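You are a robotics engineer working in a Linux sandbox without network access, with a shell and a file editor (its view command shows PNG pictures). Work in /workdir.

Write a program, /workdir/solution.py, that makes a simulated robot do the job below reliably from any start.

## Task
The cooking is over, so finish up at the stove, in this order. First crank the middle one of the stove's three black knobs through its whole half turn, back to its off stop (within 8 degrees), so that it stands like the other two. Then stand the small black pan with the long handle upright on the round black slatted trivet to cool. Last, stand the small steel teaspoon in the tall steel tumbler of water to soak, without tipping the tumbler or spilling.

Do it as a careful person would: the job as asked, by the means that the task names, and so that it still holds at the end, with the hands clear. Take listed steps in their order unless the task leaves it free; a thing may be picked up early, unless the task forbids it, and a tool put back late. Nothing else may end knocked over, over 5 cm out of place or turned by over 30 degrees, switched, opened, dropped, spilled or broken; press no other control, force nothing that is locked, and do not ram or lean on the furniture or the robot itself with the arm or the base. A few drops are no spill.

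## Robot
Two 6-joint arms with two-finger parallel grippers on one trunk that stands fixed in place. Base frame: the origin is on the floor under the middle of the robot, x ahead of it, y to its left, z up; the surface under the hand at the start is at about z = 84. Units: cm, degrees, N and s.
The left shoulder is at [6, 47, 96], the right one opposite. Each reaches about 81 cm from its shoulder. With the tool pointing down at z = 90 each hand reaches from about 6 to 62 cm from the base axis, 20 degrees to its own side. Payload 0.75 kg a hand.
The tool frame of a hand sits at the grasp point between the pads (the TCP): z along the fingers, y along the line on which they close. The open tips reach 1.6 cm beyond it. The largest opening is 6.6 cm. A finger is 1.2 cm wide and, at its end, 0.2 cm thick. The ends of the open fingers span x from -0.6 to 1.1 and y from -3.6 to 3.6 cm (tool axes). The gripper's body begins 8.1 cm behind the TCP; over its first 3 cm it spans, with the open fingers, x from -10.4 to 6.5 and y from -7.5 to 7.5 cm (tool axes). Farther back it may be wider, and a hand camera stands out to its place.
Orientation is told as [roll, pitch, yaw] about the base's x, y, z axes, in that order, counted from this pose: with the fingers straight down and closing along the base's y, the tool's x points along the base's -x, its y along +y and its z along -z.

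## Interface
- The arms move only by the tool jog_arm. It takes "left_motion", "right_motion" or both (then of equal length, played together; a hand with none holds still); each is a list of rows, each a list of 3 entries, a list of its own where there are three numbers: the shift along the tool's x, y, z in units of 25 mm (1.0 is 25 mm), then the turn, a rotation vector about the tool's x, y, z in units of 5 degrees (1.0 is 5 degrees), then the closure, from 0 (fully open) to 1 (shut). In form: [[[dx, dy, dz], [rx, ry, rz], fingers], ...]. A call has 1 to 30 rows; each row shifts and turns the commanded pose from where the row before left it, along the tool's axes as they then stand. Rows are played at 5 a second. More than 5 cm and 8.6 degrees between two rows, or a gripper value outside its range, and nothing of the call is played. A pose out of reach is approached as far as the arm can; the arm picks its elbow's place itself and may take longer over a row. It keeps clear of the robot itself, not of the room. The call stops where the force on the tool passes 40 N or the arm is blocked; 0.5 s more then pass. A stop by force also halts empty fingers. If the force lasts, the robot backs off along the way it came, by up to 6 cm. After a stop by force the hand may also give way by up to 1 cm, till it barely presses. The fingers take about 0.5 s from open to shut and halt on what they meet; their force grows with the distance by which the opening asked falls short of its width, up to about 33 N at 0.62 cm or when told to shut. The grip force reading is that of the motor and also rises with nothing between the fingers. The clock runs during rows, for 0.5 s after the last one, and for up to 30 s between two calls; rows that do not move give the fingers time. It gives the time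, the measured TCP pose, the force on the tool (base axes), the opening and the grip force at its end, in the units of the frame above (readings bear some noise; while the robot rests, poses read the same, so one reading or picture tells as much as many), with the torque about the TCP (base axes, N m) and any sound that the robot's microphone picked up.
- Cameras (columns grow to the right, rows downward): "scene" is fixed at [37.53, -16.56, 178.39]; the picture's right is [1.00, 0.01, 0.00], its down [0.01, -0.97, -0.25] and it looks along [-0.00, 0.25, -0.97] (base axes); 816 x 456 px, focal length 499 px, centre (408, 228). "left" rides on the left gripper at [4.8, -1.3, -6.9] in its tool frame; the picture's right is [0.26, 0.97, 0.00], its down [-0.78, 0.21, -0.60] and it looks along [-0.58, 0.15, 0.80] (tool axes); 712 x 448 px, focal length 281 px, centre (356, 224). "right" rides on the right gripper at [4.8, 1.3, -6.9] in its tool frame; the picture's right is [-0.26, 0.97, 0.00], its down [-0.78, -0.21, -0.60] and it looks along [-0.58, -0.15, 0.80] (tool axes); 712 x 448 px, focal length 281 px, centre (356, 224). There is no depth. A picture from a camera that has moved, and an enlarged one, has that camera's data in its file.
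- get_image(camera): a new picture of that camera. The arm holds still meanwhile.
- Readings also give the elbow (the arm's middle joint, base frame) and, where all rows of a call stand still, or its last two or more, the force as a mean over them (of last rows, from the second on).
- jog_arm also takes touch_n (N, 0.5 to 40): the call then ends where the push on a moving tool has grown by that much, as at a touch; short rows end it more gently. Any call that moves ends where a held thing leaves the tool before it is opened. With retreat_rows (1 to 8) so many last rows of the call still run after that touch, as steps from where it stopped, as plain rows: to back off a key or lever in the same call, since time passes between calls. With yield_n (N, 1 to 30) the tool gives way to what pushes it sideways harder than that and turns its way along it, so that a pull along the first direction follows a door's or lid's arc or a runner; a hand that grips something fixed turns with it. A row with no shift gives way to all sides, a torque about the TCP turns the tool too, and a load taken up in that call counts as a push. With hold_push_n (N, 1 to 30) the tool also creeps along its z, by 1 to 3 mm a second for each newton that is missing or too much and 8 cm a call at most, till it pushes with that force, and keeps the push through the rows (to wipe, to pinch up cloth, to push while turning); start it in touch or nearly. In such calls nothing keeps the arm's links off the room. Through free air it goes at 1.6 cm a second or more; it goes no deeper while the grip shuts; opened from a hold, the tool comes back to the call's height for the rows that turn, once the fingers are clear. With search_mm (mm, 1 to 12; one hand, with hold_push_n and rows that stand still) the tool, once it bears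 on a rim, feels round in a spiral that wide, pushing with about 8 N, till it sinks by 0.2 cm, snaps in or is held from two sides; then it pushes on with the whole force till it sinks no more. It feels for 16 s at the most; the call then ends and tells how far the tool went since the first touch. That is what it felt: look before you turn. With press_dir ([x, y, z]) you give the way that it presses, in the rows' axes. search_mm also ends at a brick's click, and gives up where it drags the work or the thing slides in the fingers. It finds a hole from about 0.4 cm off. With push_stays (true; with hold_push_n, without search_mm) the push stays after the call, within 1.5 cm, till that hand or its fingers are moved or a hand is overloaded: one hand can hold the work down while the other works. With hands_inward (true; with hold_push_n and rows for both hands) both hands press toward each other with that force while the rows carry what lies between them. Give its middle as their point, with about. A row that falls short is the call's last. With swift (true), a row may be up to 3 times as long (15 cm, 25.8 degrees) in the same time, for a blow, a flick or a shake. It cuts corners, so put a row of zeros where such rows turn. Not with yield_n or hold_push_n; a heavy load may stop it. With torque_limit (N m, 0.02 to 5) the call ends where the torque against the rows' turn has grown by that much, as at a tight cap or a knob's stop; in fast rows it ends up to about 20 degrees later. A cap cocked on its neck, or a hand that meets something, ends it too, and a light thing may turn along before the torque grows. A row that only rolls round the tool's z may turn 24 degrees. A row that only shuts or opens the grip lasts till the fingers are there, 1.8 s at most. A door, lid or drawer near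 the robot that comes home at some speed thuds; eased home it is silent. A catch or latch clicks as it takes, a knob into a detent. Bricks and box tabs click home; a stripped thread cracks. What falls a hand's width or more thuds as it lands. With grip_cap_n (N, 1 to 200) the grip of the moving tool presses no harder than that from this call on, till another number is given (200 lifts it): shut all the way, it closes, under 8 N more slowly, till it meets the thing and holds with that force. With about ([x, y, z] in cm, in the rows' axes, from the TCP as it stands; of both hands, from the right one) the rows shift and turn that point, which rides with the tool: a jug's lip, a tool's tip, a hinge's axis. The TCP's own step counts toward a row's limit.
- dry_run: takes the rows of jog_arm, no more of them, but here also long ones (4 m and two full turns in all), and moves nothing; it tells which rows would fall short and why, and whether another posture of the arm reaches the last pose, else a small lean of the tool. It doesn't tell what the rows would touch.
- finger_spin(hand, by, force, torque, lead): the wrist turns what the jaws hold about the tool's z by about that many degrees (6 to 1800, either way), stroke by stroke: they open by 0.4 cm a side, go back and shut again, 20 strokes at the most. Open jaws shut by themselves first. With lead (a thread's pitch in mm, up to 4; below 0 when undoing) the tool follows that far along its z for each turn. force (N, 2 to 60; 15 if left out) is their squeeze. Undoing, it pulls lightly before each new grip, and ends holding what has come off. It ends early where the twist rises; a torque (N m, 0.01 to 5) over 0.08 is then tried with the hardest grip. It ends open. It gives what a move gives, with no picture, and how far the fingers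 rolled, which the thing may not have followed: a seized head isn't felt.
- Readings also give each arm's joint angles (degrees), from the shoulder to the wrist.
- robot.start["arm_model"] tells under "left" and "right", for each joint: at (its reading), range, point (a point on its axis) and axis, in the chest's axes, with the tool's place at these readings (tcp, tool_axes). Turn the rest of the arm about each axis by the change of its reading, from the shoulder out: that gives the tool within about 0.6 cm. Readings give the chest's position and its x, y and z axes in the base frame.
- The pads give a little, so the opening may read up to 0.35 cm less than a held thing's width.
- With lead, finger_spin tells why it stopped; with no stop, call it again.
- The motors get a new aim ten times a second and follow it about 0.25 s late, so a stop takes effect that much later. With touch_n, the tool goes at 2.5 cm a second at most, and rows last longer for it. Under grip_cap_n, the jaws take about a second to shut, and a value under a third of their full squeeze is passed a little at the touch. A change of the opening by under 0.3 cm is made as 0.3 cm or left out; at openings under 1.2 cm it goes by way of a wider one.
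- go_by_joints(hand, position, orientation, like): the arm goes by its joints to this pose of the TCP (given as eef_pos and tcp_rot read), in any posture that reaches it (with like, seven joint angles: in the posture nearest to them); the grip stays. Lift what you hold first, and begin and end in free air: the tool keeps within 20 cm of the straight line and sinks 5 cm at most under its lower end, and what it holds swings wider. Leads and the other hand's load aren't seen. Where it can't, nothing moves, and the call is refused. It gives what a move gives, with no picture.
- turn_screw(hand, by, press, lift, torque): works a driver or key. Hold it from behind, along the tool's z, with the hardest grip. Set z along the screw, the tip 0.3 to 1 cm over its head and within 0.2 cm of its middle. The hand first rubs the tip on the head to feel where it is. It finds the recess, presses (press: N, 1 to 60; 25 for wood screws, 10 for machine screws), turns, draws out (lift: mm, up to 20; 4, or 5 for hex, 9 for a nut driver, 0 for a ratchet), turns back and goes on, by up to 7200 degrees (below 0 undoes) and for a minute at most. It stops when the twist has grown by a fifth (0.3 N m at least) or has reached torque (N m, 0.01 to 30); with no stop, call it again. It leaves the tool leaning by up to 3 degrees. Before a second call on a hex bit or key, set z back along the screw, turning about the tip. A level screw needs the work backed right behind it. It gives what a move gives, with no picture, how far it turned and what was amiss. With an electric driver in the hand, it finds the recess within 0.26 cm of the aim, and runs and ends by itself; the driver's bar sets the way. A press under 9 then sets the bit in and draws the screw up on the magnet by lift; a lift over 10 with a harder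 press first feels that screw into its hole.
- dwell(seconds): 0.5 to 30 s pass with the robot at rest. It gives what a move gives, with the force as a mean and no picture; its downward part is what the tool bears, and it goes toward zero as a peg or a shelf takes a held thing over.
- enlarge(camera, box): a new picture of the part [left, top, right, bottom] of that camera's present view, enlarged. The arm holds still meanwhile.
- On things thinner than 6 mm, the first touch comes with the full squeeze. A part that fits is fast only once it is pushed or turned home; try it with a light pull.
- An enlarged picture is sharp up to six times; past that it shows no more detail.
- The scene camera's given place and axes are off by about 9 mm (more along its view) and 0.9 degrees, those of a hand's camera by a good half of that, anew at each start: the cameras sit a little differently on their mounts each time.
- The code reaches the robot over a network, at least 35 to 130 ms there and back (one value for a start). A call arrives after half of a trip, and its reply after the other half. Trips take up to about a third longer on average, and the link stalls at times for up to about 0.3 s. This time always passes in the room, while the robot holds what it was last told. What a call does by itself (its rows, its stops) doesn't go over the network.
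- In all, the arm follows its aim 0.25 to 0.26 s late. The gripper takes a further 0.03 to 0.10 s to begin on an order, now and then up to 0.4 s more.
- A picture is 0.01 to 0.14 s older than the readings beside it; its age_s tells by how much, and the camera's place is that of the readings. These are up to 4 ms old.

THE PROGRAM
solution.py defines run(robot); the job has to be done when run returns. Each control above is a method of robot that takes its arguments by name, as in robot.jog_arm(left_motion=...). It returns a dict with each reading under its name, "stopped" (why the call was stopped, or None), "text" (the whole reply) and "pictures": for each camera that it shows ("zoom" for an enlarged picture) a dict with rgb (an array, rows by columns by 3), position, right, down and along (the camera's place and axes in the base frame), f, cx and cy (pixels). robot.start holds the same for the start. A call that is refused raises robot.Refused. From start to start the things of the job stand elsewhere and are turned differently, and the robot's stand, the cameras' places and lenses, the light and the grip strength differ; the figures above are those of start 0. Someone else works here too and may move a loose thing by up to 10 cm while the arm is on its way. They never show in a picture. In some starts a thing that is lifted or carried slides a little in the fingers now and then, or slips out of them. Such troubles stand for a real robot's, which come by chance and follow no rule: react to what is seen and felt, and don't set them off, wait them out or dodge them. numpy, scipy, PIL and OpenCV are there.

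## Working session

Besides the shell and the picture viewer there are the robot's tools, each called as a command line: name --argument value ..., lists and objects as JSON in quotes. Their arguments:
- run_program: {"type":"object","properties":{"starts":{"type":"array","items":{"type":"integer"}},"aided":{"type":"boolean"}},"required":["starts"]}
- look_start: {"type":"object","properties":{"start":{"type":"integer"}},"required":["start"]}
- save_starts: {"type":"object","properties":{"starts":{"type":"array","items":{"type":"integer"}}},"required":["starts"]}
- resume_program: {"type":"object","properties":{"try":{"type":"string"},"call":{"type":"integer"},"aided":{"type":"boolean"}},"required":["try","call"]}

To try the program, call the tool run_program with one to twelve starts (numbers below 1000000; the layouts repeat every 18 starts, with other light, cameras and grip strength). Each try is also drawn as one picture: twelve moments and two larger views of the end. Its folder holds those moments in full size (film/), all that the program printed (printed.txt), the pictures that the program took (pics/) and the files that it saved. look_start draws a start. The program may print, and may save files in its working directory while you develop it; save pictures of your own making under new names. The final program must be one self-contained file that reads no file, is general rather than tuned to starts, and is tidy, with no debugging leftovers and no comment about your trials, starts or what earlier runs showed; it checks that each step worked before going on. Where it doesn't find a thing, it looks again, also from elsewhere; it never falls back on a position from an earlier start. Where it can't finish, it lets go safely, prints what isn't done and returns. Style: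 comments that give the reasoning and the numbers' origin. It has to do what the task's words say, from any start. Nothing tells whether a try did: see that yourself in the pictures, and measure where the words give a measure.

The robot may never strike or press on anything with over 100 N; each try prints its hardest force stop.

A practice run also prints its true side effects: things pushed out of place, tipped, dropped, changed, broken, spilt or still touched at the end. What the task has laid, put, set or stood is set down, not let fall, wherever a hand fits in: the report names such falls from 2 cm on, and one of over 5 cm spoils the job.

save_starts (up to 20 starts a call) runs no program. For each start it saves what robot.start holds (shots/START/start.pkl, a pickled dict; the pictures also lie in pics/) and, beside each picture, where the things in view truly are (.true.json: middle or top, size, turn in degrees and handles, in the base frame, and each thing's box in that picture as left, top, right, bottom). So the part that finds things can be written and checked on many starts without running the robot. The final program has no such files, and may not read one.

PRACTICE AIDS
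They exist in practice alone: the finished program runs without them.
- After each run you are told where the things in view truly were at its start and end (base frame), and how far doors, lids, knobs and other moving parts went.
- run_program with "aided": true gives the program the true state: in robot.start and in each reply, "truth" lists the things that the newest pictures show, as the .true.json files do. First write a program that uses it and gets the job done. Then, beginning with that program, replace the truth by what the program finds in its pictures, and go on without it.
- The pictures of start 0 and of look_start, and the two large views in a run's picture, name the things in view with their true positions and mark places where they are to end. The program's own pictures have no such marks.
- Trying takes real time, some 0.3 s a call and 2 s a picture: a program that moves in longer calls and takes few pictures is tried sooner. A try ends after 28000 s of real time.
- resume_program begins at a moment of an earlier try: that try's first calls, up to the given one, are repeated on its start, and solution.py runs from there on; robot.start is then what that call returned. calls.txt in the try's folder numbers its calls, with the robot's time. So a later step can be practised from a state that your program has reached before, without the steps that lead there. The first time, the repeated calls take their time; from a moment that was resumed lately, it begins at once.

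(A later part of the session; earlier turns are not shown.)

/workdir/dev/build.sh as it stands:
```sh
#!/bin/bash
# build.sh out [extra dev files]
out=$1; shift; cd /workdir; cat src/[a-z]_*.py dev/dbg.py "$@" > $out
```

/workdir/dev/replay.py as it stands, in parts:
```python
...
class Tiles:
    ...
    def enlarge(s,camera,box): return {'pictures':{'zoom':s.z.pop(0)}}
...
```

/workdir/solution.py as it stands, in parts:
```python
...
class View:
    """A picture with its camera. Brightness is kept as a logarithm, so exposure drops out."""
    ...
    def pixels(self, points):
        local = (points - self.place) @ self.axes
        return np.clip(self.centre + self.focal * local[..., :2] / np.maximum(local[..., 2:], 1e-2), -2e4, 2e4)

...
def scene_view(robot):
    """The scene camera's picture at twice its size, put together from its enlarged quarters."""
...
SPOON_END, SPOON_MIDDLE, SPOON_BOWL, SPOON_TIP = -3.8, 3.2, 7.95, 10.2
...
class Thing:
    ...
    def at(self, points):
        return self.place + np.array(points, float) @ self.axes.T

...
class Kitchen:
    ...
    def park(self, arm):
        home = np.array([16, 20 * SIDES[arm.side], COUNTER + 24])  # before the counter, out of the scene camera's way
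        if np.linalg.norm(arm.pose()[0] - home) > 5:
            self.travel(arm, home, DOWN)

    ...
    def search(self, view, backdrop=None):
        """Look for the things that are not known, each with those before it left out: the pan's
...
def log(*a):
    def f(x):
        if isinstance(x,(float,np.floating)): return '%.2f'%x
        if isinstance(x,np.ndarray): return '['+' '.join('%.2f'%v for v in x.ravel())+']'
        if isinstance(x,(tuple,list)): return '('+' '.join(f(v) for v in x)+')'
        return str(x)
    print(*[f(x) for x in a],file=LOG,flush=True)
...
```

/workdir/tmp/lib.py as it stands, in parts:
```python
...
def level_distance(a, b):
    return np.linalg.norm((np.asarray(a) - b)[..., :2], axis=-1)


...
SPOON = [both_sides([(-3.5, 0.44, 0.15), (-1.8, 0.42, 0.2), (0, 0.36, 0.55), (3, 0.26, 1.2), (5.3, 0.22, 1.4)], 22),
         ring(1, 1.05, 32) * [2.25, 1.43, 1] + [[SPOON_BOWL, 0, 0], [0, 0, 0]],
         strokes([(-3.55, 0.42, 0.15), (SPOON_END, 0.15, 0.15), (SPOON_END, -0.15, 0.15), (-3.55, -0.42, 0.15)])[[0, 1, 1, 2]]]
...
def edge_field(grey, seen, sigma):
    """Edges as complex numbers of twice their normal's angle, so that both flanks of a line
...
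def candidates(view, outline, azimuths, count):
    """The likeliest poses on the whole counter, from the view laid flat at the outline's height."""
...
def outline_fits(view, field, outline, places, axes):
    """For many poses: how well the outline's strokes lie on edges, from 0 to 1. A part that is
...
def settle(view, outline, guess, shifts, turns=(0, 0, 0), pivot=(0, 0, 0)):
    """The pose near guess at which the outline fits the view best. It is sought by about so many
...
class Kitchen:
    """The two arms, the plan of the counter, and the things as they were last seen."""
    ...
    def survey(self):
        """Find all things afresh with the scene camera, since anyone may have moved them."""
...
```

View /workdir/runs/026_start26/pics/003_scene.png

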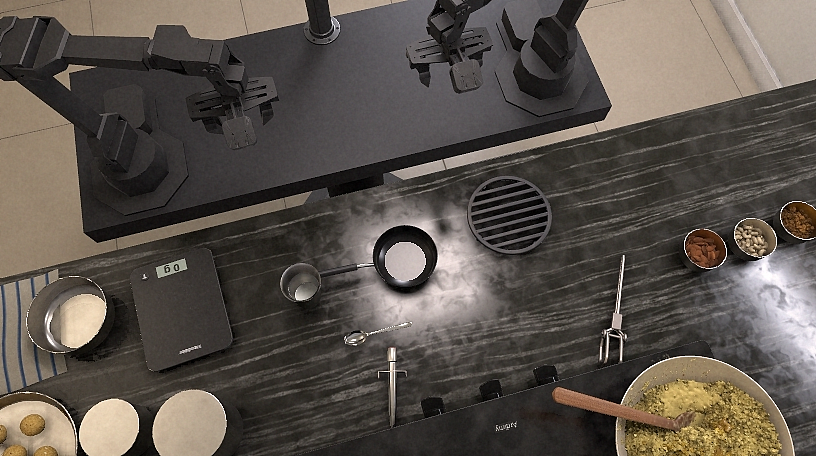

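```bash
cd /workdir && cat tmp/ts.py; cat src/j_spoon.py; cat src/z_run.py
```

```text
import sys; sys.path[:0]=['dev','tmp']
from replay import *
lib.LOG=open('/dev/null','w')
f0=lib.find
def find(view,outline,least,az=(0,),last=None):
    if outline is SPOON:
        c=sorted([settle(view,SPOON,g,(.3,.3,0),(0,0,2)) for g in candidates(view,SPOON,az,8) if not last or level_distance(g.place,last.place)<32],key=lambda t:-t.fit)
        c=c[:1]+[t for t in c if level_distance(t.place,c[0].place)>3][:1]
        print(*['%s %.2f'%(t.place[:2].round().astype(int),t.fit) for t in c],end=' | ',flush=True)
        return c[0] if c and c[0].fit>least else None
    return f0(view,outline,least,az,last)
lib.find=find
for run in sys.argv[1:]:
    run='runs/'+run; print('\n',run)
    L=open(run+'/log.txt').read().split('\n'); kinds=[l for l in L if l.startswith('survey') or l.startswith('trivet at')]
    K=Kitchen.__new__(Kitchen); K.last_spoon=K.backdrop=None; K.arms={}; out=[]
    for k,l in list(enumerate(kinds))[:8]:
        if not l.startswith('survey'): continue
        K.robot=Tiles(run,k); K.survey()
# --------------------------------------------------------------------------- step 3: the spoon

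SPOON_AXIS = np.array([[along, 0, 0.7] for along in np.linspace(SPOON_END, SPOON_TIP, 8)])
HANGING = np.array([[0, 0, -1.0], [0, -1, 0], [-1, 0, 0]])  # bowl down, its back toward x
HANDLE_HEIGHTS = {-1: 0.33, 0: 0.5, 3.3: 1.15, 5: 1.3}       # over the counter, at so many cm toward the bowl


class Pinch:
    """A way to take the lying spoon by the edges of its handle, with the fingertips on the counter.

    The fingers are pitched toward the bowl and rolled by 0 or 180. They have to shut in line with
    the handle, or they roll it over; so where the arm needs it, the handle is first swung round.
    """

    def __init__(self, along, pitch, roll=0, swing=0):
        self.along, self.swing, height = along, swing, HANDLE_HEIGHTS[along]
        axes = pointing(0, 90 - pitch, roll)
        tips = 0.5 * abs(axes[2, 0])  # the height of the tips' middle, 0.5 cm from their corners
        self.hand = Thing([along, 0, height] + ((tips - height) / axes[2, 2] - TIP) * axes[:, 2], axes)
        self.held = Thing(*ORIGIN).carried(self.hand.pose, ORIGIN)
        self.doubt = (0.25 / height) ** 2 + abs(swing) / 100 + (pitch / 110) ** 2  # a low handle may be missed
        self.name = along, pitch, roll, swing

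    def swung(self, spoon, pivot=SPOON_BOWL):
        """The spoon after the swing. Pushed at its light handle, it turns on its bowl."""
        axes = spoon.axes @ rotation(self.swing * UP)
        return Thing(spoon.at(pivot * X) - pivot * axes[:, 0], axes)

    def pose(self, spoon):
        return self.hand.carried(ORIGIN, spoon.pose).pose

    def astride(self, spoon):
        """The hand over the handle before the swing, already turned as it will be after it."""
        return self.pose(self.swung(spoon, self.along))


def hover(place, axes):
    return place - 3 * axes[:, 2] + 3 * UP, axes


def risk(kitchen, arm, hands, held=None):
    """Under 1 if the arm is at ease in all these poses and nothing is touched; held is the spoon in tool axes."""
    body = np.vstack([hand_points(*hand) for hand in hands])
    room = min(distance_to_tumbler(body, kitchen.tumbler), distance_to_pan(body, kitchen.pan), body[:, 2].min() - COUNTER + 1)
    if held:
        spoon = np.vstack([held.carried(ORIGIN, hand).at(SPOON_AXIS) for hand in hands])
        room = min(room, distance_to_tumbler(spoon, kitchen.tumbler) + 0.7, distance_to_pan(spoon, kitchen.pan) + 0.7)
    return max(arm.strain(*hand) for hand in hands) + max(0, 2.5 - room) / 1.5


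def hanging(tumbler, azimuth, height, before=0):
    """The spoon upright with its tip that high over the counter, that far before the tumbler's axis."""
    axes = rotation(azimuth * UP) @ HANGING
    return Thing(tumbler.place - before * heading(azimuth) + height * UP - axes @ SPOON_AXIS[-1], axes)


def stations(tumbler, azimuth):
    """Before the tumbler, over it, and in it."""
    over = TUMBLER_HEIGHT + 3.5  # leaves room for a spoon that has slid in the fingers
    return hanging(tumbler, azimuth, over, 9), hanging(tumbler, azimuth, over), hanging(tumbler, azimuth, TUMBLER_FLOOR)


def joint_way(arm, first, last):
    """Poses between two, with all joints turning evenly: so the wrist rolls the way it has room."""
    start, end = arm.joints(*first), arm.joints(*last)
    return [arm.pose_at(joints) for joints in np.linspace(start, end, int(np.abs(end - start).max() / 7) + 2)[1:]]


def plan_soak(kitchen, spoon):
    """The risk, arm, pinch and azimuth for taking the spoon straight into the tumbler.

    The hand holds it at a slant of 42 degrees: while it lies, that keeps the gripper off the
    counter, and when it hangs, it keeps the fingers off the tumbler's rim.
    """
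    arm, pinch = kitchen.nearest(kitchen.tumbler), Pinch(0, 42)
    grip = pinch.pose(spoon)
    taking, plans = risk(kitchen, arm, [grip, hover(*grip)]), [(2, 0)]
    for azimuth in sorted(range(-90, 91, 15), key=abs) if taking < 1 else ():
        hands = [pinch.pose(goal) for goal in stations(kitchen.tumbler, azimuth)]
        soaking = max(arm.strain(*hand) for hand in hands)
        if soaking < min(plans)[0]:
            plans.append((max(taking, soaking, risk(kitchen, arm, joint_way(arm, hover(*grip), hands[0])[::3], pinch.held)), azimuth))
    danger, azimuth = min(plans, key=lambda plan: plan[0])
    return danger, arm, pinch, azimuth


def lay_way(spoon, goal, lift, count):
    """The spoon's poses on its way over the counter. It turns late, when it has left its neighbours."""
    turn = wrapped(goal.azimuth - spoon.azimuth)
    return [Thing(spoon.place + (goal.place - spoon.place) * part + lift * UP, rotation((spoon.azimuth + turn * part ** 2) * UP))
            for part in np.linspace(0, 1, count)]


def lay_goals(kitchen):
    """Places for the spoon with their drawbacks, across the spot where the pan stood, as that is
    known to be clear. One that only gets it out of a corner means laying it once more."""
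    goals = []
    for azimuth in range(-180, 180, 20):
        options = []
        for shift in itertools.product((0, -3), (0, -3, 3), (0,)):
            goal = Thing(kitchen.clearing + shift - SPOON_MIDDLE * heading(azimuth), rotation(azimuth * UP))
            if level_distance(goal.at(SPOON_AXIS), kitchen.trivet.place).min() > TRIVET_RADIUS + 2:
                danger = max(plan_soak(kitchen, Thing(goal.place, rotation((azimuth + off) * UP)))[0] for off in (-12, 12))  # it may shift
                options.append((min(2 * danger, 1.5) + np.linalg.norm(shift) / 20, goal))
        goals += sorted(options, key=lambda option: option[0])[:1]
    return goals


def plan_lay(kitchen):
    """The arm, pinch, goal and lift for laying the spoon where it can be taken into the tumbler.
    It goes 1.6 cm over the counter, unless the hand has to pass over the tumbler."""
    pinches = [Pinch(along, pitch, roll, swing) for along in HANDLE_HEIGHTS for pitch in (-50, -40, -20, 0, 20, 30, 40, 50)
               for roll in (0, 180) for swing in (range(-45, 46, 15) if along <= 0 else [0])]  # pushed nearer the bowl, all of it slides
    ways = sorted(((drawback + (lift > 2), goal, lift) for drawback, goal in lay_goals(kitchen) for lift in (1.6, 10)), key=lambda way: way[0])
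    least, plan = 6, None
    for pinch, arm in itertools.product(sorted(pinches, key=lambda pinch: pinch.doubt), kitchen.arms.values()):
        spoon, first = pinch.swung(kitchen.spoon), pinch.astride(kitchen.spoon)
        if pinch.doubt > least or stretch(arm.side, *first) > 61.5:
            continue
        taking = risk(kitchen, arm, [first, hover(*first), pinch.pose(spoon)])
        for drawback, goal, lift in ways:
            if taking > 1.1 or pinch.doubt + 1.5 * taking + drawback > least:
                break
            hands = [pinch.pose(pose) for pose in lay_way(spoon, goal, lift, 7) + [goal]]
            if np.abs(np.diff([arm.joints(*hand) for hand in hands], axis=0)).max() < 180:  # no joint meets its limit
                laying = max(taking, risk(kitchen, arm, hands + [hover(*hands[-1])], pinch.held))
                if laying < 1.1 and pinch.doubt + 1.5 * laying + drawback < least:
                    least, plan = pinch.doubt + 1.5 * laying + drawback, (arm, pinch, goal, lift)
                    note = laying
    if not plan:
        raise Trouble("the spoon cannot be reached safely")
    log("lay plan", least, note, plan[0].side, plan[1].name, plan[2].place, plan[2].azimuth, plan[3])
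    return plan


def holds_spoon(arm):
    """The gap reads 0.4 to 0.7 across the handle's edges, and 0.15 once it has rolled on its side."""
    return 0.07 < arm.gap < 1.2


def straddle(kitchen, arm, pose_for_spoon, gap):
    """Find the spoon from close by, and stand the fingertips on the counter beside its handle."""
    for above in (3, 0):  # the last look is the closest, since someone may move the spoon
        place, axes = hover(*pose_for_spoon(kitchen.spoon))
        arm.move(place + above * UP, axes)
        arm.set_gap(OPENING)
        seen = settle(kitchen.look(arm), SPOON, kitchen.spoon, (0.5, 0.5, 0), (8, 0, 3), SPOON_AXIS[4])  # it rocks on its bowl
        log("see spoon", seen.fit, seen.place - kitchen.spoon.place, seen.azimuth, np.degrees(np.arcsin(seen.axes[2, 1])), tru(arm.reply, "spoon"))
        if seen.fit < 0.43 + 0.1 * level_distance(seen.place, kitchen.spoon.place):  # the bare grain gives up to 0.43
            raise Trouble("the spoon is no longer where it was seen")
        kitchen.spoon = Thing([*seen.at(0.5 * UP)[:2], COUNTER], rotation(seen.azimuth * UP))
    place, axes = pose_for_spoon(kitchen.spoon)
    arm.set_gap(gap)
    arm.move(place + 1.8 * UP, axes, within=0.25, step=1)
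    arm.move(place - 0.4 * UP, axes, step=0.4, tries=1, free=False)  # the soft arm rests on the counter with a few newtons


def take_spoon(kitchen, arm, pinch):
    kitchen.travel(kitchen.ready(arm), *hover(*pinch.astride(kitchen.spoon)))
    if pinch.swing:
        straddle(kitchen, arm, pinch.astride, 3.6)
        kitchen.spoon = pinch.swung(kitchen.spoon)
        pushed = Thing(kitchen.spoon.at(-1.45 * np.sign(pinch.swing) * Y), kitchen.spoon.axes)  # half the gap, less half the handle
        arm.move(*pinch.pose(pushed), step=0.5, tries=1, free=False)
        log("swung", arm.pose()[0] - pinch.pose(pushed)[0], tru(arm.reading, "spoon"))
        arm.move(pinch.pose(kitchen.spoon)[0] + 0.5 * UP, step=0.5, tries=1, free=False)
    straddle(kitchen, arm, pinch.pose, 2.4)
    arm.set_gap(1.3, grip_cap_n=200)
    arm.set_gap(0)
    log("spoon gripped", arm.gap, arm.pose()[0] - pinch.pose(kitchen.spoon)[0], tru(arm.reading, "spoon"))
    if not holds_spoon(arm):
        arm.set_gap(2.4)
        raise Trouble("the fingers did not get the spoon's handle")


def put_spoon_down(arm, place, axes):
    if holds_spoon(arm):
        arm.move(place - 0.2 * UP, axes, step=0.6, tries=1, free=False)
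        log("laid", arm.gap, tru(arm.reading, "spoon"))
        arm.set_gap(2.4)
    arm.move(*hover(*arm.pose()), step=1, tries=1)
    log("left", tru(arm.reading, "spoon"))


def lay_spoon(kitchen):
    arm, pinch, goal, lift = plan_lay(kitchen)
    take_spoon(kitchen, arm, pinch)
    spoon = kitchen.spoon
    count = int(max(level_distance(spoon.place, goal.place) / 1.5, abs(wrapped(goal.azimuth - spoon.azimuth)) / 4)) + 2
    way = [pinch.pose(pose) for pose in lay_way(spoon, goal, lift, count)]
    arm.move(*way[0], step=0.8)
    log("lifted", arm.gap, tru(arm.reading, "spoon"))
    if holds_spoon(arm) and arm.follow(way[1:]):
        kitchen.look(arm)
    log("carried", arm.gap, tru(arm.reading, "spoon"))
    below = arm.pose()[0] - lift * UP, arm.pose()[1]  # where a stop has ended the way
    put_spoon_down(arm, *(below if arm.reading["stopped"] else pinch.pose(goal)))


class Watch:
    """The free hand's camera, held still beside the tumbler. The mirroring spoon is lost among
    the tins behind it, but stands out in the difference from a picture taken before it came."""

    def __init__(self, kitchen, arm, azimuth):
        self.arm, self.tumbler = arm, kitchen.tumbler
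        azimuth -= 62 * SIDES[arm.side]  # aslant: the spoon's swing shows from the side, its bowl from the front
        pose = self.tumbler.place - 16 * heading(azimuth) + 18 * UP, pointing(azimuth, 40)
        kitchen.travel(arm, *pose)
        arm.set_gap(OPENING)
        arm.move(*pose, within=1)
        self.before = kitchen.look(arm)
        # Across its line of sight this camera places tumbler and spoon alike; along it, the plan is better.
        across = heading(azimuth + 90)
        kitchen.tumbler = self.tumbler = Thing(self.tumbler.place + across * (across @ self.tumbler_shift(self.before)))

    def tumbler_shift(self, view):
        seen = settle(view, TUMBLER, self.tumbler, (0.5, 0.5, 0))
        log("watch tumbler" if view is not self.before else "first tumbler", seen.fit, seen.place - self.tumbler.place)
        if seen.fit < 0.42 or level_distance(seen.place, self.tumbler.place) > 1.8:  # clutter gives up to 0.36
            raise Trouble("the tumbler is no longer where it was seen")
        return seen.place - self.tumbler.place

    def change(self, holder):
        view, (place, axes) = self.arm.picture(), holder.pose()
        self.tumbler_shift(view)
        view.grey -= self.before.grey
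        for hull in finger_hulls(holder.gap):
            view.hide(place + hull @ axes.T)
        return view

    def measure(self, load):
        """How the spoon hangs: between the pads it can slide, swing, and roll on either side."""
        view, held, fits = self.change(load.arm), load.unslipped(), []
        pads = HANDLE_HEIGHTS[0] * UP
        for roll in (0,) if load.arm.gap > 0.3 else (90, -90):
            freedom = ((1, 0.4, 0), (0, 0, 9)) if roll else ((1, 0, 0.4), (0, 9, 0))
            axes = [held.axes @ rotation(swing * Y) @ rotation(roll * heading(0, -11)) for swing in (0, 25, -25, 50)]  # the handle's slope
            fits.append(max((settle(view, SPOON, Thing(held.at(pads) - turn @ pads, turn), *freedom, pads) for turn in axes), key=lambda seen: seen.fit))
        log("hanging", load.arm.gap, [(seen.fit, seen.at(SPOON_AXIS[-1]) - self.tumbler.place, rotation_vector(held.axes.T @ seen.axes)) for seen in fits], tru(self.arm.reply, "spoon"))
        if max(seen.fit for seen in fits) < 0.2:  # an empty hand gives under 0.1
            raise Trouble("the spoon cannot be seen in the hand")
        weights = [np.exp(seen.fit / 0.07) for seen in fits]  # where the side is in doubt, the middle is safe
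        end, tip = np.average([seen.at(SPOON_AXIS[[0, -1]]) for seen in fits], 0, weights)
        along, _, across = (tip - end) @ held.axes
        axes = held.axes @ rotation(-azimuth_of([along, across]) * Y)
        load.update(Thing(tip - axes @ SPOON_AXIS[-1], axes))

    def spoon_stands(self, holder):
        """Whether the end of a handle has appeared over the rim, leaning any way."""
        view, end = self.change(holder), [SPOON[0][SPOON[0][:, 0, 0] < -0.5], SPOON[2]]
        fits = []
        for azimuth, lean in itertools.product(range(0, 360, 45), (-16, 16)):
            upright = hanging(self.tumbler, azimuth, TUMBLER_FLOOR)
            axes = upright.axes @ rotation(lean * Y)
            fits.append(settle(view, end, Thing(upright.at(SPOON_BOWL * X) - SPOON_BOWL * axes[:, 0], axes), (0.15, 0.3, 0.3), (0, 6, 5), SPOON_BOWL * X).fit)
        log("stands", np.round(fits, 2))
        return max(fits) > 0.5  # a handle gives over 0.7, an empty tumbler under 0.3


def bring_spoon(kitchen, load, azimuth):
    """Lift the spoon, and turn it bowl down on the way to before the tumbler."""
    arm = load.arm
    arm.move(*hover(*arm.pose()), step=0.8, tries=1)
    log("lifted", arm.gap, tru(arm.reading, "spoon"))
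    if holds_spoon(arm):
        arm.follow(joint_way(arm, arm.pose(), load.hand_for(stations(kitchen.tumbler, azimuth)[0])))
    if not holds_spoon(arm):
        raise Trouble("the spoon has slipped out of the fingers")
    kitchen.look(arm)
    log("brought", arm.gap, tru(arm.reply, "spoon"))


def aim_spoon(kitchen, load, azimuth, watch):
    """Hang the spoon over the tumbler's middle. The bowl has 2 cm to spare at the rim, and a
    sideways push of a newton there would tip the tumbler."""
    arm, over = load.arm, stations(kitchen.tumbler, azimuth)[1]
    for _ in range(4):
        if max(arm.strain(*load.hand_for(goal)) for goal in stations(kitchen.tumbler, azimuth)[1:]) > 1.1:
            break
        arm.move(*load.hand_for(over), within=0.4, step=1.2)
        if not holds_spoon(arm):
            return
        kitchen.look(arm)
        watch.measure(load)
        if level_distance(load.now().at(SPOON_AXIS[2:]), kitchen.tumbler.place).max() < 0.9:
            return
    raise Trouble("the spoon hangs too badly in the fingers")


def soak_spoon(kitchen, arm, pinch, azimuth):
    other, = (hand for hand in kitchen.arms.values() if hand is not arm)
    kitchen.park(kitchen.ready(other))
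    take_spoon(kitchen, arm, pinch)
    grip = arm.pose()
    load = Load(arm, pinch.held.carried(ORIGIN, grip))
    try:
        bring_spoon(kitchen, load, azimuth)
        before = arm.pose()
        watch = Watch(kitchen, other, azimuth)
        aim_spoon(kitchen, load, azimuth, watch)
    except Trouble:
        if holds_spoon(arm):  # back the way it came
            kitchen.park(other)
            arm.move(*pinch.pose(stations(kitchen.tumbler, azimuth)[0]), within=1)
            arm.follow(joint_way(arm, arm.pose(), hover(*grip)))
        put_spoon_down(arm, *grip)
        raise
    if holds_spoon(arm):
        arm.move(*load.hand_for(stations(kitchen.tumbler, azimuth)[2]), step=0.7, tries=1, free=False)
    log("down", arm.gap, load.now().at(SPOON_AXIS[-1]) - kitchen.tumbler.place, arm.reading[arm.side + "_ft_force"], tru(arm.reading, "spoon"), tru(arm.reading, "tumbler"))
    arm.set_gap(3)
    place, axes = arm.pose()
    arm.move(place - 6 * axes[:, 2] + 2 * UP, step=0.8, tries=1)
    arm.move(*before, tries=1)
    log("end", tru(arm.reading, "spoon"), tru(arm.reading, "tumbler"))
    return watch.spoon_stands(arm)


def stand_spoon_in_tumbler(kitchen):
    """One attempt; True if the spoon is seen standing in the tumbler after it."""
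    kitchen.need("tumbler", "spoon")
    danger, *plan = plan_soak(kitchen, kitchen.spoon)
    log("soak plan", kitchen.spoon.place, kitchen.spoon.azimuth, danger, plan[0].side, plan[2])
    if danger < 0.8:
        return soak_spoon(kitchen, *plan)
    lay_spoon(kitchen)
    return False


# ------------------------------------------------------------------------------------- the job

STEPS = ("turn the middle knob off", "stand the pan on the trivet", "stand the teaspoon in the tumbler")


def run(robot):
    """Look over the counter, try the first step that is not done, and so on till all are."""
    kitchen = Kitchen(robot)
    knob_off = pan_stands = spoon_stands = False
    troubles = []
    for _ in range(24):  # five rounds do it where nothing slips or is moved
        try:
            kitchen.survey()
            if not knob_off:
                knob_off = turn_knob_off(kitchen)
                continue
            kitchen.need("pan", "trivet")
            pan_stands = pan_on_trivet(kitchen)
            if not pan_stands:
                stand_pan_on_trivet(kitchen)
            elif not spoon_stands:
                spoon_stands = stand_spoon_in_tumbler(kitchen)
            else:
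                break
        except (Trouble, robot.Refused) as trouble:
            log("TROUBLE", trouble)
            troubles.append(str(trouble))
            if troubles.count(troubles[-1]) > 5:
                break
    for arm in kitchen.arms.values():
        kitchen.park(arm)
    undone = [step for step, done in zip(STEPS, (knob_off, pan_stands, spoon_stands)) if not done]
    print(f"Not done: {'; '.join(undone)}. Troubles: {'; '.join(dict.fromkeys(troubles)) or 'none'}." if undone else "All done.")
```

```bash
cd /workdir && ls runs | tr '\n' ' '; ls shots | tr '\n' ' '; nproc; cat dev/dbg.py; cat src/a_head.py
```

```text
002_start17 003_start17 004_start14 005_start0 006_start3 007_start3 008_start3 009_start1 009_start9 010_start0 010_start2 011_start0 011_start2 012_start1 012_start10 012_start12 012_start14 012_start4 012_start5 012_start7 012_start8 013_start3 013_start4 014_start5 015_start11 015_start14 015_start16 015_start4 015_start5 015_start8 016_start4 017_start4 018_start16 019_start5 020_start0 021_start0 021_start1 021_start14 021_start9 022_start14 022_start2 022_start4 023_start0 023_start1 023_start10 023_start3 024_start1 024_start13 024_start3 024_start6 025_start19 025_start20 025_start22 025_start23 025_start24 025_start31 025_start32 025_start33 026_start19 026_start22 026_start25 026_start26 026_start27 026_start28 026_start29 026_start33 0 1 10 11 12 13 14 15 16 17 2 3 4 5 6 7 8 9 2


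np.set_printoptions(precision=2, suppress=True, linewidth=250, legacy='1.25')
import sys as _s
LOG=_s.stdout if __name__=='lib' else open('log.txt','w')
def log(*a):
    def f(x):
        if isinstance(x,(float,np.floating)): return '%.2f'%x
        if isinstance(x,np.ndarray): return '['+' '.join('%.2f'%v for v in x.ravel())+']'
        if isinstance(x,(tuple,list)): return '('+' '.join(f(v) for v in x)+')'
        return str(x)
    print(*[f(x) for x in a],file=LOG,flush=True)
def truth(r,name):
    t=r.get('truth') or []
    t=t['things'] if isinstance(t,dict) else t
    return ([x for x in t if x['name']==name and 'centre' in x]+[None])[0]
def lagrec(side,*a):
    if __name__!='lib':
        import json; print(json.dumps([side]+[x.tolist() if isinstance(x,np.ndarray) else x for x in a]),file=open('lag.txt','a'))
def tru(r,n):
    t=truth(r,{'pan':'small black tempering pan','spoon':'teaspoon','tumbler':'steel tumbler'}.get(n,n))
    return 'T:%s -'%n if not t else 'T:%s %s yaw %s tilt %s z %s'%(n,t['centre'],t.get('yaw'),t.get('tilt'),t.get('foot_top_z'))
"""Finish up at the stove: middle knob off, pan onto the trivet, teaspoon into the tumbler.

The arms are soft and their readings are some degrees off, so nothing is done on readings alone.
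The scene camera gives a plan of the counter. Each picture of a hand camera is matched to the
counter's grain in that plan, which tells where the hand really is, and the things are found in
the same pictures by their outlines. All places are in the plan's frame (nearly the base frame),
in cm and degrees. The sizes of the things and of the fingers were measured in enlarged pictures.
"""
import copy
import itertools

import cv2
import numpy as np
from scipy.ndimage import map_coordinates
from scipy.optimize import least_squares
from scipy.spatial.transform import Rotation

COUNTER = 84.0                     # height of the work surface, from the robot's description
X, Y, UP = np.eye(3)
ORIGIN = np.zeros(3), np.eye(3)    # a pose is a place and a matrix of axes
DOWN = np.diag([-1.0, 1.0, -1.0])  # the tool's axes at roll, pitch and yaw 0


class Trouble(Exception):
    """An attempt cannot go on; the text says why."""


# ---------------------------------------------------------------------------------- geometry

def unit(v):
    return np.asarray(v, float) / np.linalg.norm(v)


def rotation(vector):
    """The matrix of a rotation vector in degrees (or of a stack of them)."""
    return Rotation.from_rotvec(vector, degrees=True).as_matrix()


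def rotation_vector(matrix):
    return Rotation.from_matrix(matrix).as_rotvec(degrees=True)


def heading(azimuth, dip=0.0):
    """The unit vector at this azimuth (from x toward y), pointing dip below the level."""
    a, d = np.radians([azimuth, dip])
    return np.array([np.cos(a) * np.cos(d), np.sin(a) * np.cos(d), -np.sin(d)])


def azimuth_of(v):
    return np.degrees(np.arctan2(v[1], v[0]))


def wrapped(degrees):
    return (degrees + 180) % 360 - 180


def level_distance(a, b):
    return np.linalg.norm((np.asarray(a) - b)[..., :2], axis=-1)


def pointing(azimuth, dip, roll=0.0):
    """Tool axes with the fingers along that heading; at roll 0 the camera is underneath."""
    z, y = heading(azimuth, dip), heading(azimuth + 90)
    return np.column_stack([np.cross(y, z), y, z]) @ rotation(roll * UP)


def circle(centre, radius, count=24):
    return centre + radius * np.array([heading(a) for a in np.arange(count) * 360 / count])


def climb(score, mean, spread, samples, rounds):
    """The best point of a bumpy score(points, round): sample, keep the best, narrow down."""
    random = np.random.default_rng(0)
    covariance = np.diag(np.square(spread))
    for index in range(rounds):
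        points = random.multivariate_normal(mean, covariance, samples)
        best = points[np.argsort(-score(points, index))[:samples // 15]]
        mean, covariance = best.mean(0), 0.8 * np.cov(best.T) + 0.2 * covariance
    return mean
```

```bash
cd /workdir && dev/build.sh tmp/lib.py && cat > tmp/tp.py <<'E'
import sys; sys.path[:0]=['dev','tmp']
from replay import *
import pickle
lib.LOG=open('/dev/null','w')
f0=lib.find
def find(view,outline,least,az=(0,),last=None):
    if outline is SPOON:
        c=sorted([settle(view,SPOON,g,(.3,.3,0),(0,0,2)) for g in candidates(view,SPOON,az,10)],key=lambda t:-t.fit)
        d=[]
        for t in c:
            if all(level_distance(t.place,u.place)>3 for u in d): d.append(t)
        field=edge_field(view.grey,view.clear>0,0.8)
        for t in d[:4]:
            print('%s %4d %.2f'%(t.place[:2].round().astype(int),t.azimuth,t.fit),np.array([outline_fits(view,field,[p],t.place[None],t.axes[None])[0] for p in SPOON]),end=' | ')
        print(flush=True)
        return None
    return f0(view,outline,least,az,last)
lib.find=find
for run in sys.argv[1:]:
    run='runs/'+run; print(run[5:],end=' ')
    K=Kitchen.__new__(Kitchen); K.last_spoon=K.backdrop=None; K.arms={}
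    K.robot=Tiles(run,0); K.survey()
E
(python3 tmp/tp.py 026_start19 026_start22 026_start25 026_start26 026_start27 026_start28 026_start29 026_start33 025_start20 025_start23 025_start24 025_start31 025_start32 > tmp/tp1.txt &  python3 tmp/tp.py 024_start1 024_start13 024_start3 024_start6 023_start0 023_start10 022_start14 022_start2 022_start4 021_start9 019_start5 018_start16 015_start11 015_start8 > tmp/tp2.txt; wait); cat tmp/tp1.txt tmp/tp2.txt | sed 's/0\././g'
```

```text
026_start19 [56  4]  -89 .88 [.95 .81 .88] | [57 52]  -37 .58 [.81 .23 .83] | [60 51]  -22 .47 [.63 .32 .37] | [27 12]   88 .45 [.57 .23 .7 ] | 
026_start22 [56 -1]  -89 .88 [.96 .76 .95] | [62 45]  153 .54 [.91 .03 .73] | [68 -5]  168 .51 [.62 .26 .84] | [65 42]  141 .50 [.6  .29 .79] | 
026_start25 [54 -2]  -90 .88 [.95 .78 .92] | [59 44]  -31 .50 [ .88  .34 -.28] | [25 24]  -83 .49 [ .79  .45 -.39] | [ 60 -15]   89 .46 [.75 .27 .06] | 
026_start26 [54 -2]  -89 .61 [.61 .69 .37] | [54 47]  -33 .53 [.76 .18 .75] | [ 51 -41]   90 .50 [.75 .16 .65] | [58 45]  -28 .48 [.82 .16 .28] | 
026_start27 [55  0]  -90 .87 [.97 .77 .84] | [67 -4]  162 .51 [.73 .23 .57] | [62 -3]  -20 .50 [.63 .24 .76] | [64 42]  137 .49 [.5  .34 .86] | 
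026_start28 [57 -3]  -90 .88 [.96 .78 .92] | [62 44]  -32 .52 [ .9   .3  -.13] | [29 14]   91 .50 [.8  .1  .65] | [28 20]  -84 .49 [.61 .41 .33] | 
026_start29 [55 -2]  -89 .90 [.97 .79 .95] | [27 18]   90 .54 [.82 .21 .52] | [56 47]  -33 .48 [.73 .19 .45] | [ 61 -15]   92 .47 [.72 .31 .09] | 
026_start33 [55 -3]  -87 .80 [.9  .56 .93] | [61 -9]  -85 .49 [.57 .25 .7 ] | [67 -6]  169 .48 [.64 .25 .44] | [58 42]  -25 .47 [.57 .32 .51] | 
025_start20 [54  2]  -89 .84 [.97 .68 .9 ] | [60 -5]  -91 .48 [.65 .17 .79] | [70 -7]  -95 .46 [.6  .26 .58] | [58  5]   98 .46 [.58 .23 .69] | 
025_start23 [57 -4]  -88 .88 [.97 .75 .96] | [ 43 -36]    6 .54 [.73 .27 .7 ] | [69 -7]  161 .49 [.75 .07 .82] | [ 49 -35]  176 .46 [.68 .17 .54] | 
025_start24 [55 -3]  -89 .83 [.97 .64 .88] | [ 41 -35]    9 .51 [.74 .15 .73] | [60  0]   88 .48 [.73 .1  .75] | [ 62 -10]  -89 .46 [.58 .17 .86] | 
025_start31 [55  4]  -88 .65 [.82 .4  .81] | [55 51]  -37 .62 [.82 .29 .89] | [60 49]  152 .46 [.82 .02 .51] | [26 36]  -93 .46 [.61 .36 .2 ] | 
025_start32 [60  3]  -89 .88 [.96 .78 .9 ] | [72 -1]  161 .52 [.72 .17 .86] | [64 49]  -32 .51 [ .92  .22 -.04] | [60 51]  -34 .46 [.72 .19 .4 ] | 
024_start1 [56  2]  -89 .91 [.97 .83 .94] | [26 23]  -82 .48 [.63 .3  .47] | [25 15]   98 .47 [.57 .24 .82] | [ 58 -14]  101 .44 [.38 .67 .  ] | 
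024_start13 [52  3]  -89 .86 [.98 .71 .94] | [58 -4]  -88 .44 [.64 .11 .72] | [57 50]  -30 .44 [ .87  .26 -.49] | [57  5]   87 .43 [.71 .05 .59] | 
024_start3 [54 -1]  -90 .89 [.97 .79 .91] | [59 46]  -32 .54 [.92 .27 .01] | [60 -8]  -93 .47 [.61 .16 .89] | [24 19]   87 .45 [.6  .13 .88] | 
024_start6 [55 -1]  -90 .91 [.93 .84 .97] | [64 43]  142 .51 [.61 .26 .88] | [58 46]  -29 .50 [ .9   .33 -.31] | [61 45]  154 .50 [.86 .   .71] | 
023_start0 [55 -4]  -89 .81 [.94 .64 .82] | [60 41]  155 .54 [.92 .03 .74] | [63 39]  142 .51 [.54 .33 .88] | [ 60 -10]  -87 .49 [.68 .16 .8 ] | 
023_start10 [53 -3]  -89 .85 [.97 .67 .97] | [ 38 -35]    9 .52 [.74 .27 .53] | [ 43 -34]  178 .48 [.74 .13 .61] | [ 59 -10]  -88 .45 [.62 .2  .57] | 
022_start14 [58  3]  -90 .90 [.97 .8  .95] | [70 -1]  165 .51 [.62 .28 .79] | [60 52]  -35 .49 [.72 .08 .9 ] | [63 50]  -33 .49 [ .88  .23 -.04] | 
022_start2 [56  3]  -90 .65 [.68 .77 .24] | [61 50]  -32 .54 [.89 .28 .14] | [ 52 -37]  -84 .52 [ .91 -.02  .72] | [ 52 -33]  -83 .47 [ .88 -.06  .64] | 
022_start4 [56  1]  -90 .73 [.8  .63 .81] | [62 47]  153 .51 [.93 .02 .49] | [65 45]  137 .50 [.48 .42 .8 ] | [24 18]   83 .50 [.75 .17 .59] | 
021_start9 [56 -1]  -89 .89 [.96 .81 .87] | [27 15]   94 .50 [.62 .25 .83] | [64 43]  139 .50 [.48 .36 .91] | [68 -4]  168 .49 [.67 .25 .55] | 
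019_start5 Traceback (most recent call last):
  File "/workdir/tmp/tp.py", line 22, in <module>
    K.robot=Tiles(run,0); K.survey()
            ~~~~~^^^^^^^
  File "/workdir/dev/replay.py", line 26, in __init__
    s.s=dio.loadpic([f for f in sorted(glob.glob(run+'/pics/*_scene.png')) if f<z[0]][-1])
                    ~~~~~~~~~~~~~~~~~~~~~~~~~~~~~~~~~~~~~~~~~~~~~~~~~~~~~~~~~~~~~~~~~^^^^
IndexError: list index out of range
```

```bash
cd /workdir && cat dev/build.sh && cat > dev/probe_zoom.py <<'E'


def run(robot):
    K = Kitchen(robot)
    for arm in K.arms.values():
        K.park(arm)
    scene = scene_view(robot)
    view = copy.deepcopy(scene)
    K.search(view)
    c = sorted([settle(view, SPOON, g, (.3, .3, 0), (0, 0, 2)) for g in candidates(view, SPOON, range(0, 360, 5), 10)], key=lambda t: -t.fit)
    d = []
    for t in c:
        if all(level_distance(t.place, u.place) > 3 for u in d):
            d.append(t)
    h, w = np.array(scene.grey.shape) // 2
    for t in d[:4]:
        corner = np.clip(scene.pixels(t.at(SPOON_MIDDLE * X)) / 2 - [w / 10, h / 10], 0, [0.8 * w - 1, 0.8 * h - 1]).astype(int)
        z = View(robot.enlarge(camera="scene", box=[*map(int, corner), *map(int, corner + [w // 5, h // 5])])["pictures"]["zoom"])
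        s = settle(z, SPOON, t, (.2, .2, 0), (0, 0, 1.5))
        log("cand", t.place, t.azimuth, t.fit, s.fit, z.focal)
E
cp solution.py tmp/solution_026.py; dev/build.sh solution.py dev/probe_zoom.py && tail -5 solution.py
```

```text
#!/bin/bash
# build.sh out [extra dev files]
out=$1; shift; cd /workdir; cat src/[a-z]_*.py dev/dbg.py "$@" > $out
    for t in d[:4]:
        corner = np.clip(scene.pixels(t.at(SPOON_MIDDLE * X)) / 2 - [w / 10, h / 10], 0, [0.8 * w - 1, 0.8 * h - 1]).astype(int)
        z = View(robot.enlarge(camera="scene", box=[*map(int, corner), *map(int, corner + [w // 5, h // 5])])["pictures"]["zoom"])
        s = settle(z, SPOON, t, (.2, .2, 0), (0, 0, 1.5))
        log("cand", t.place, t.azimuth, t.fit, s.fit, z.focal)
```

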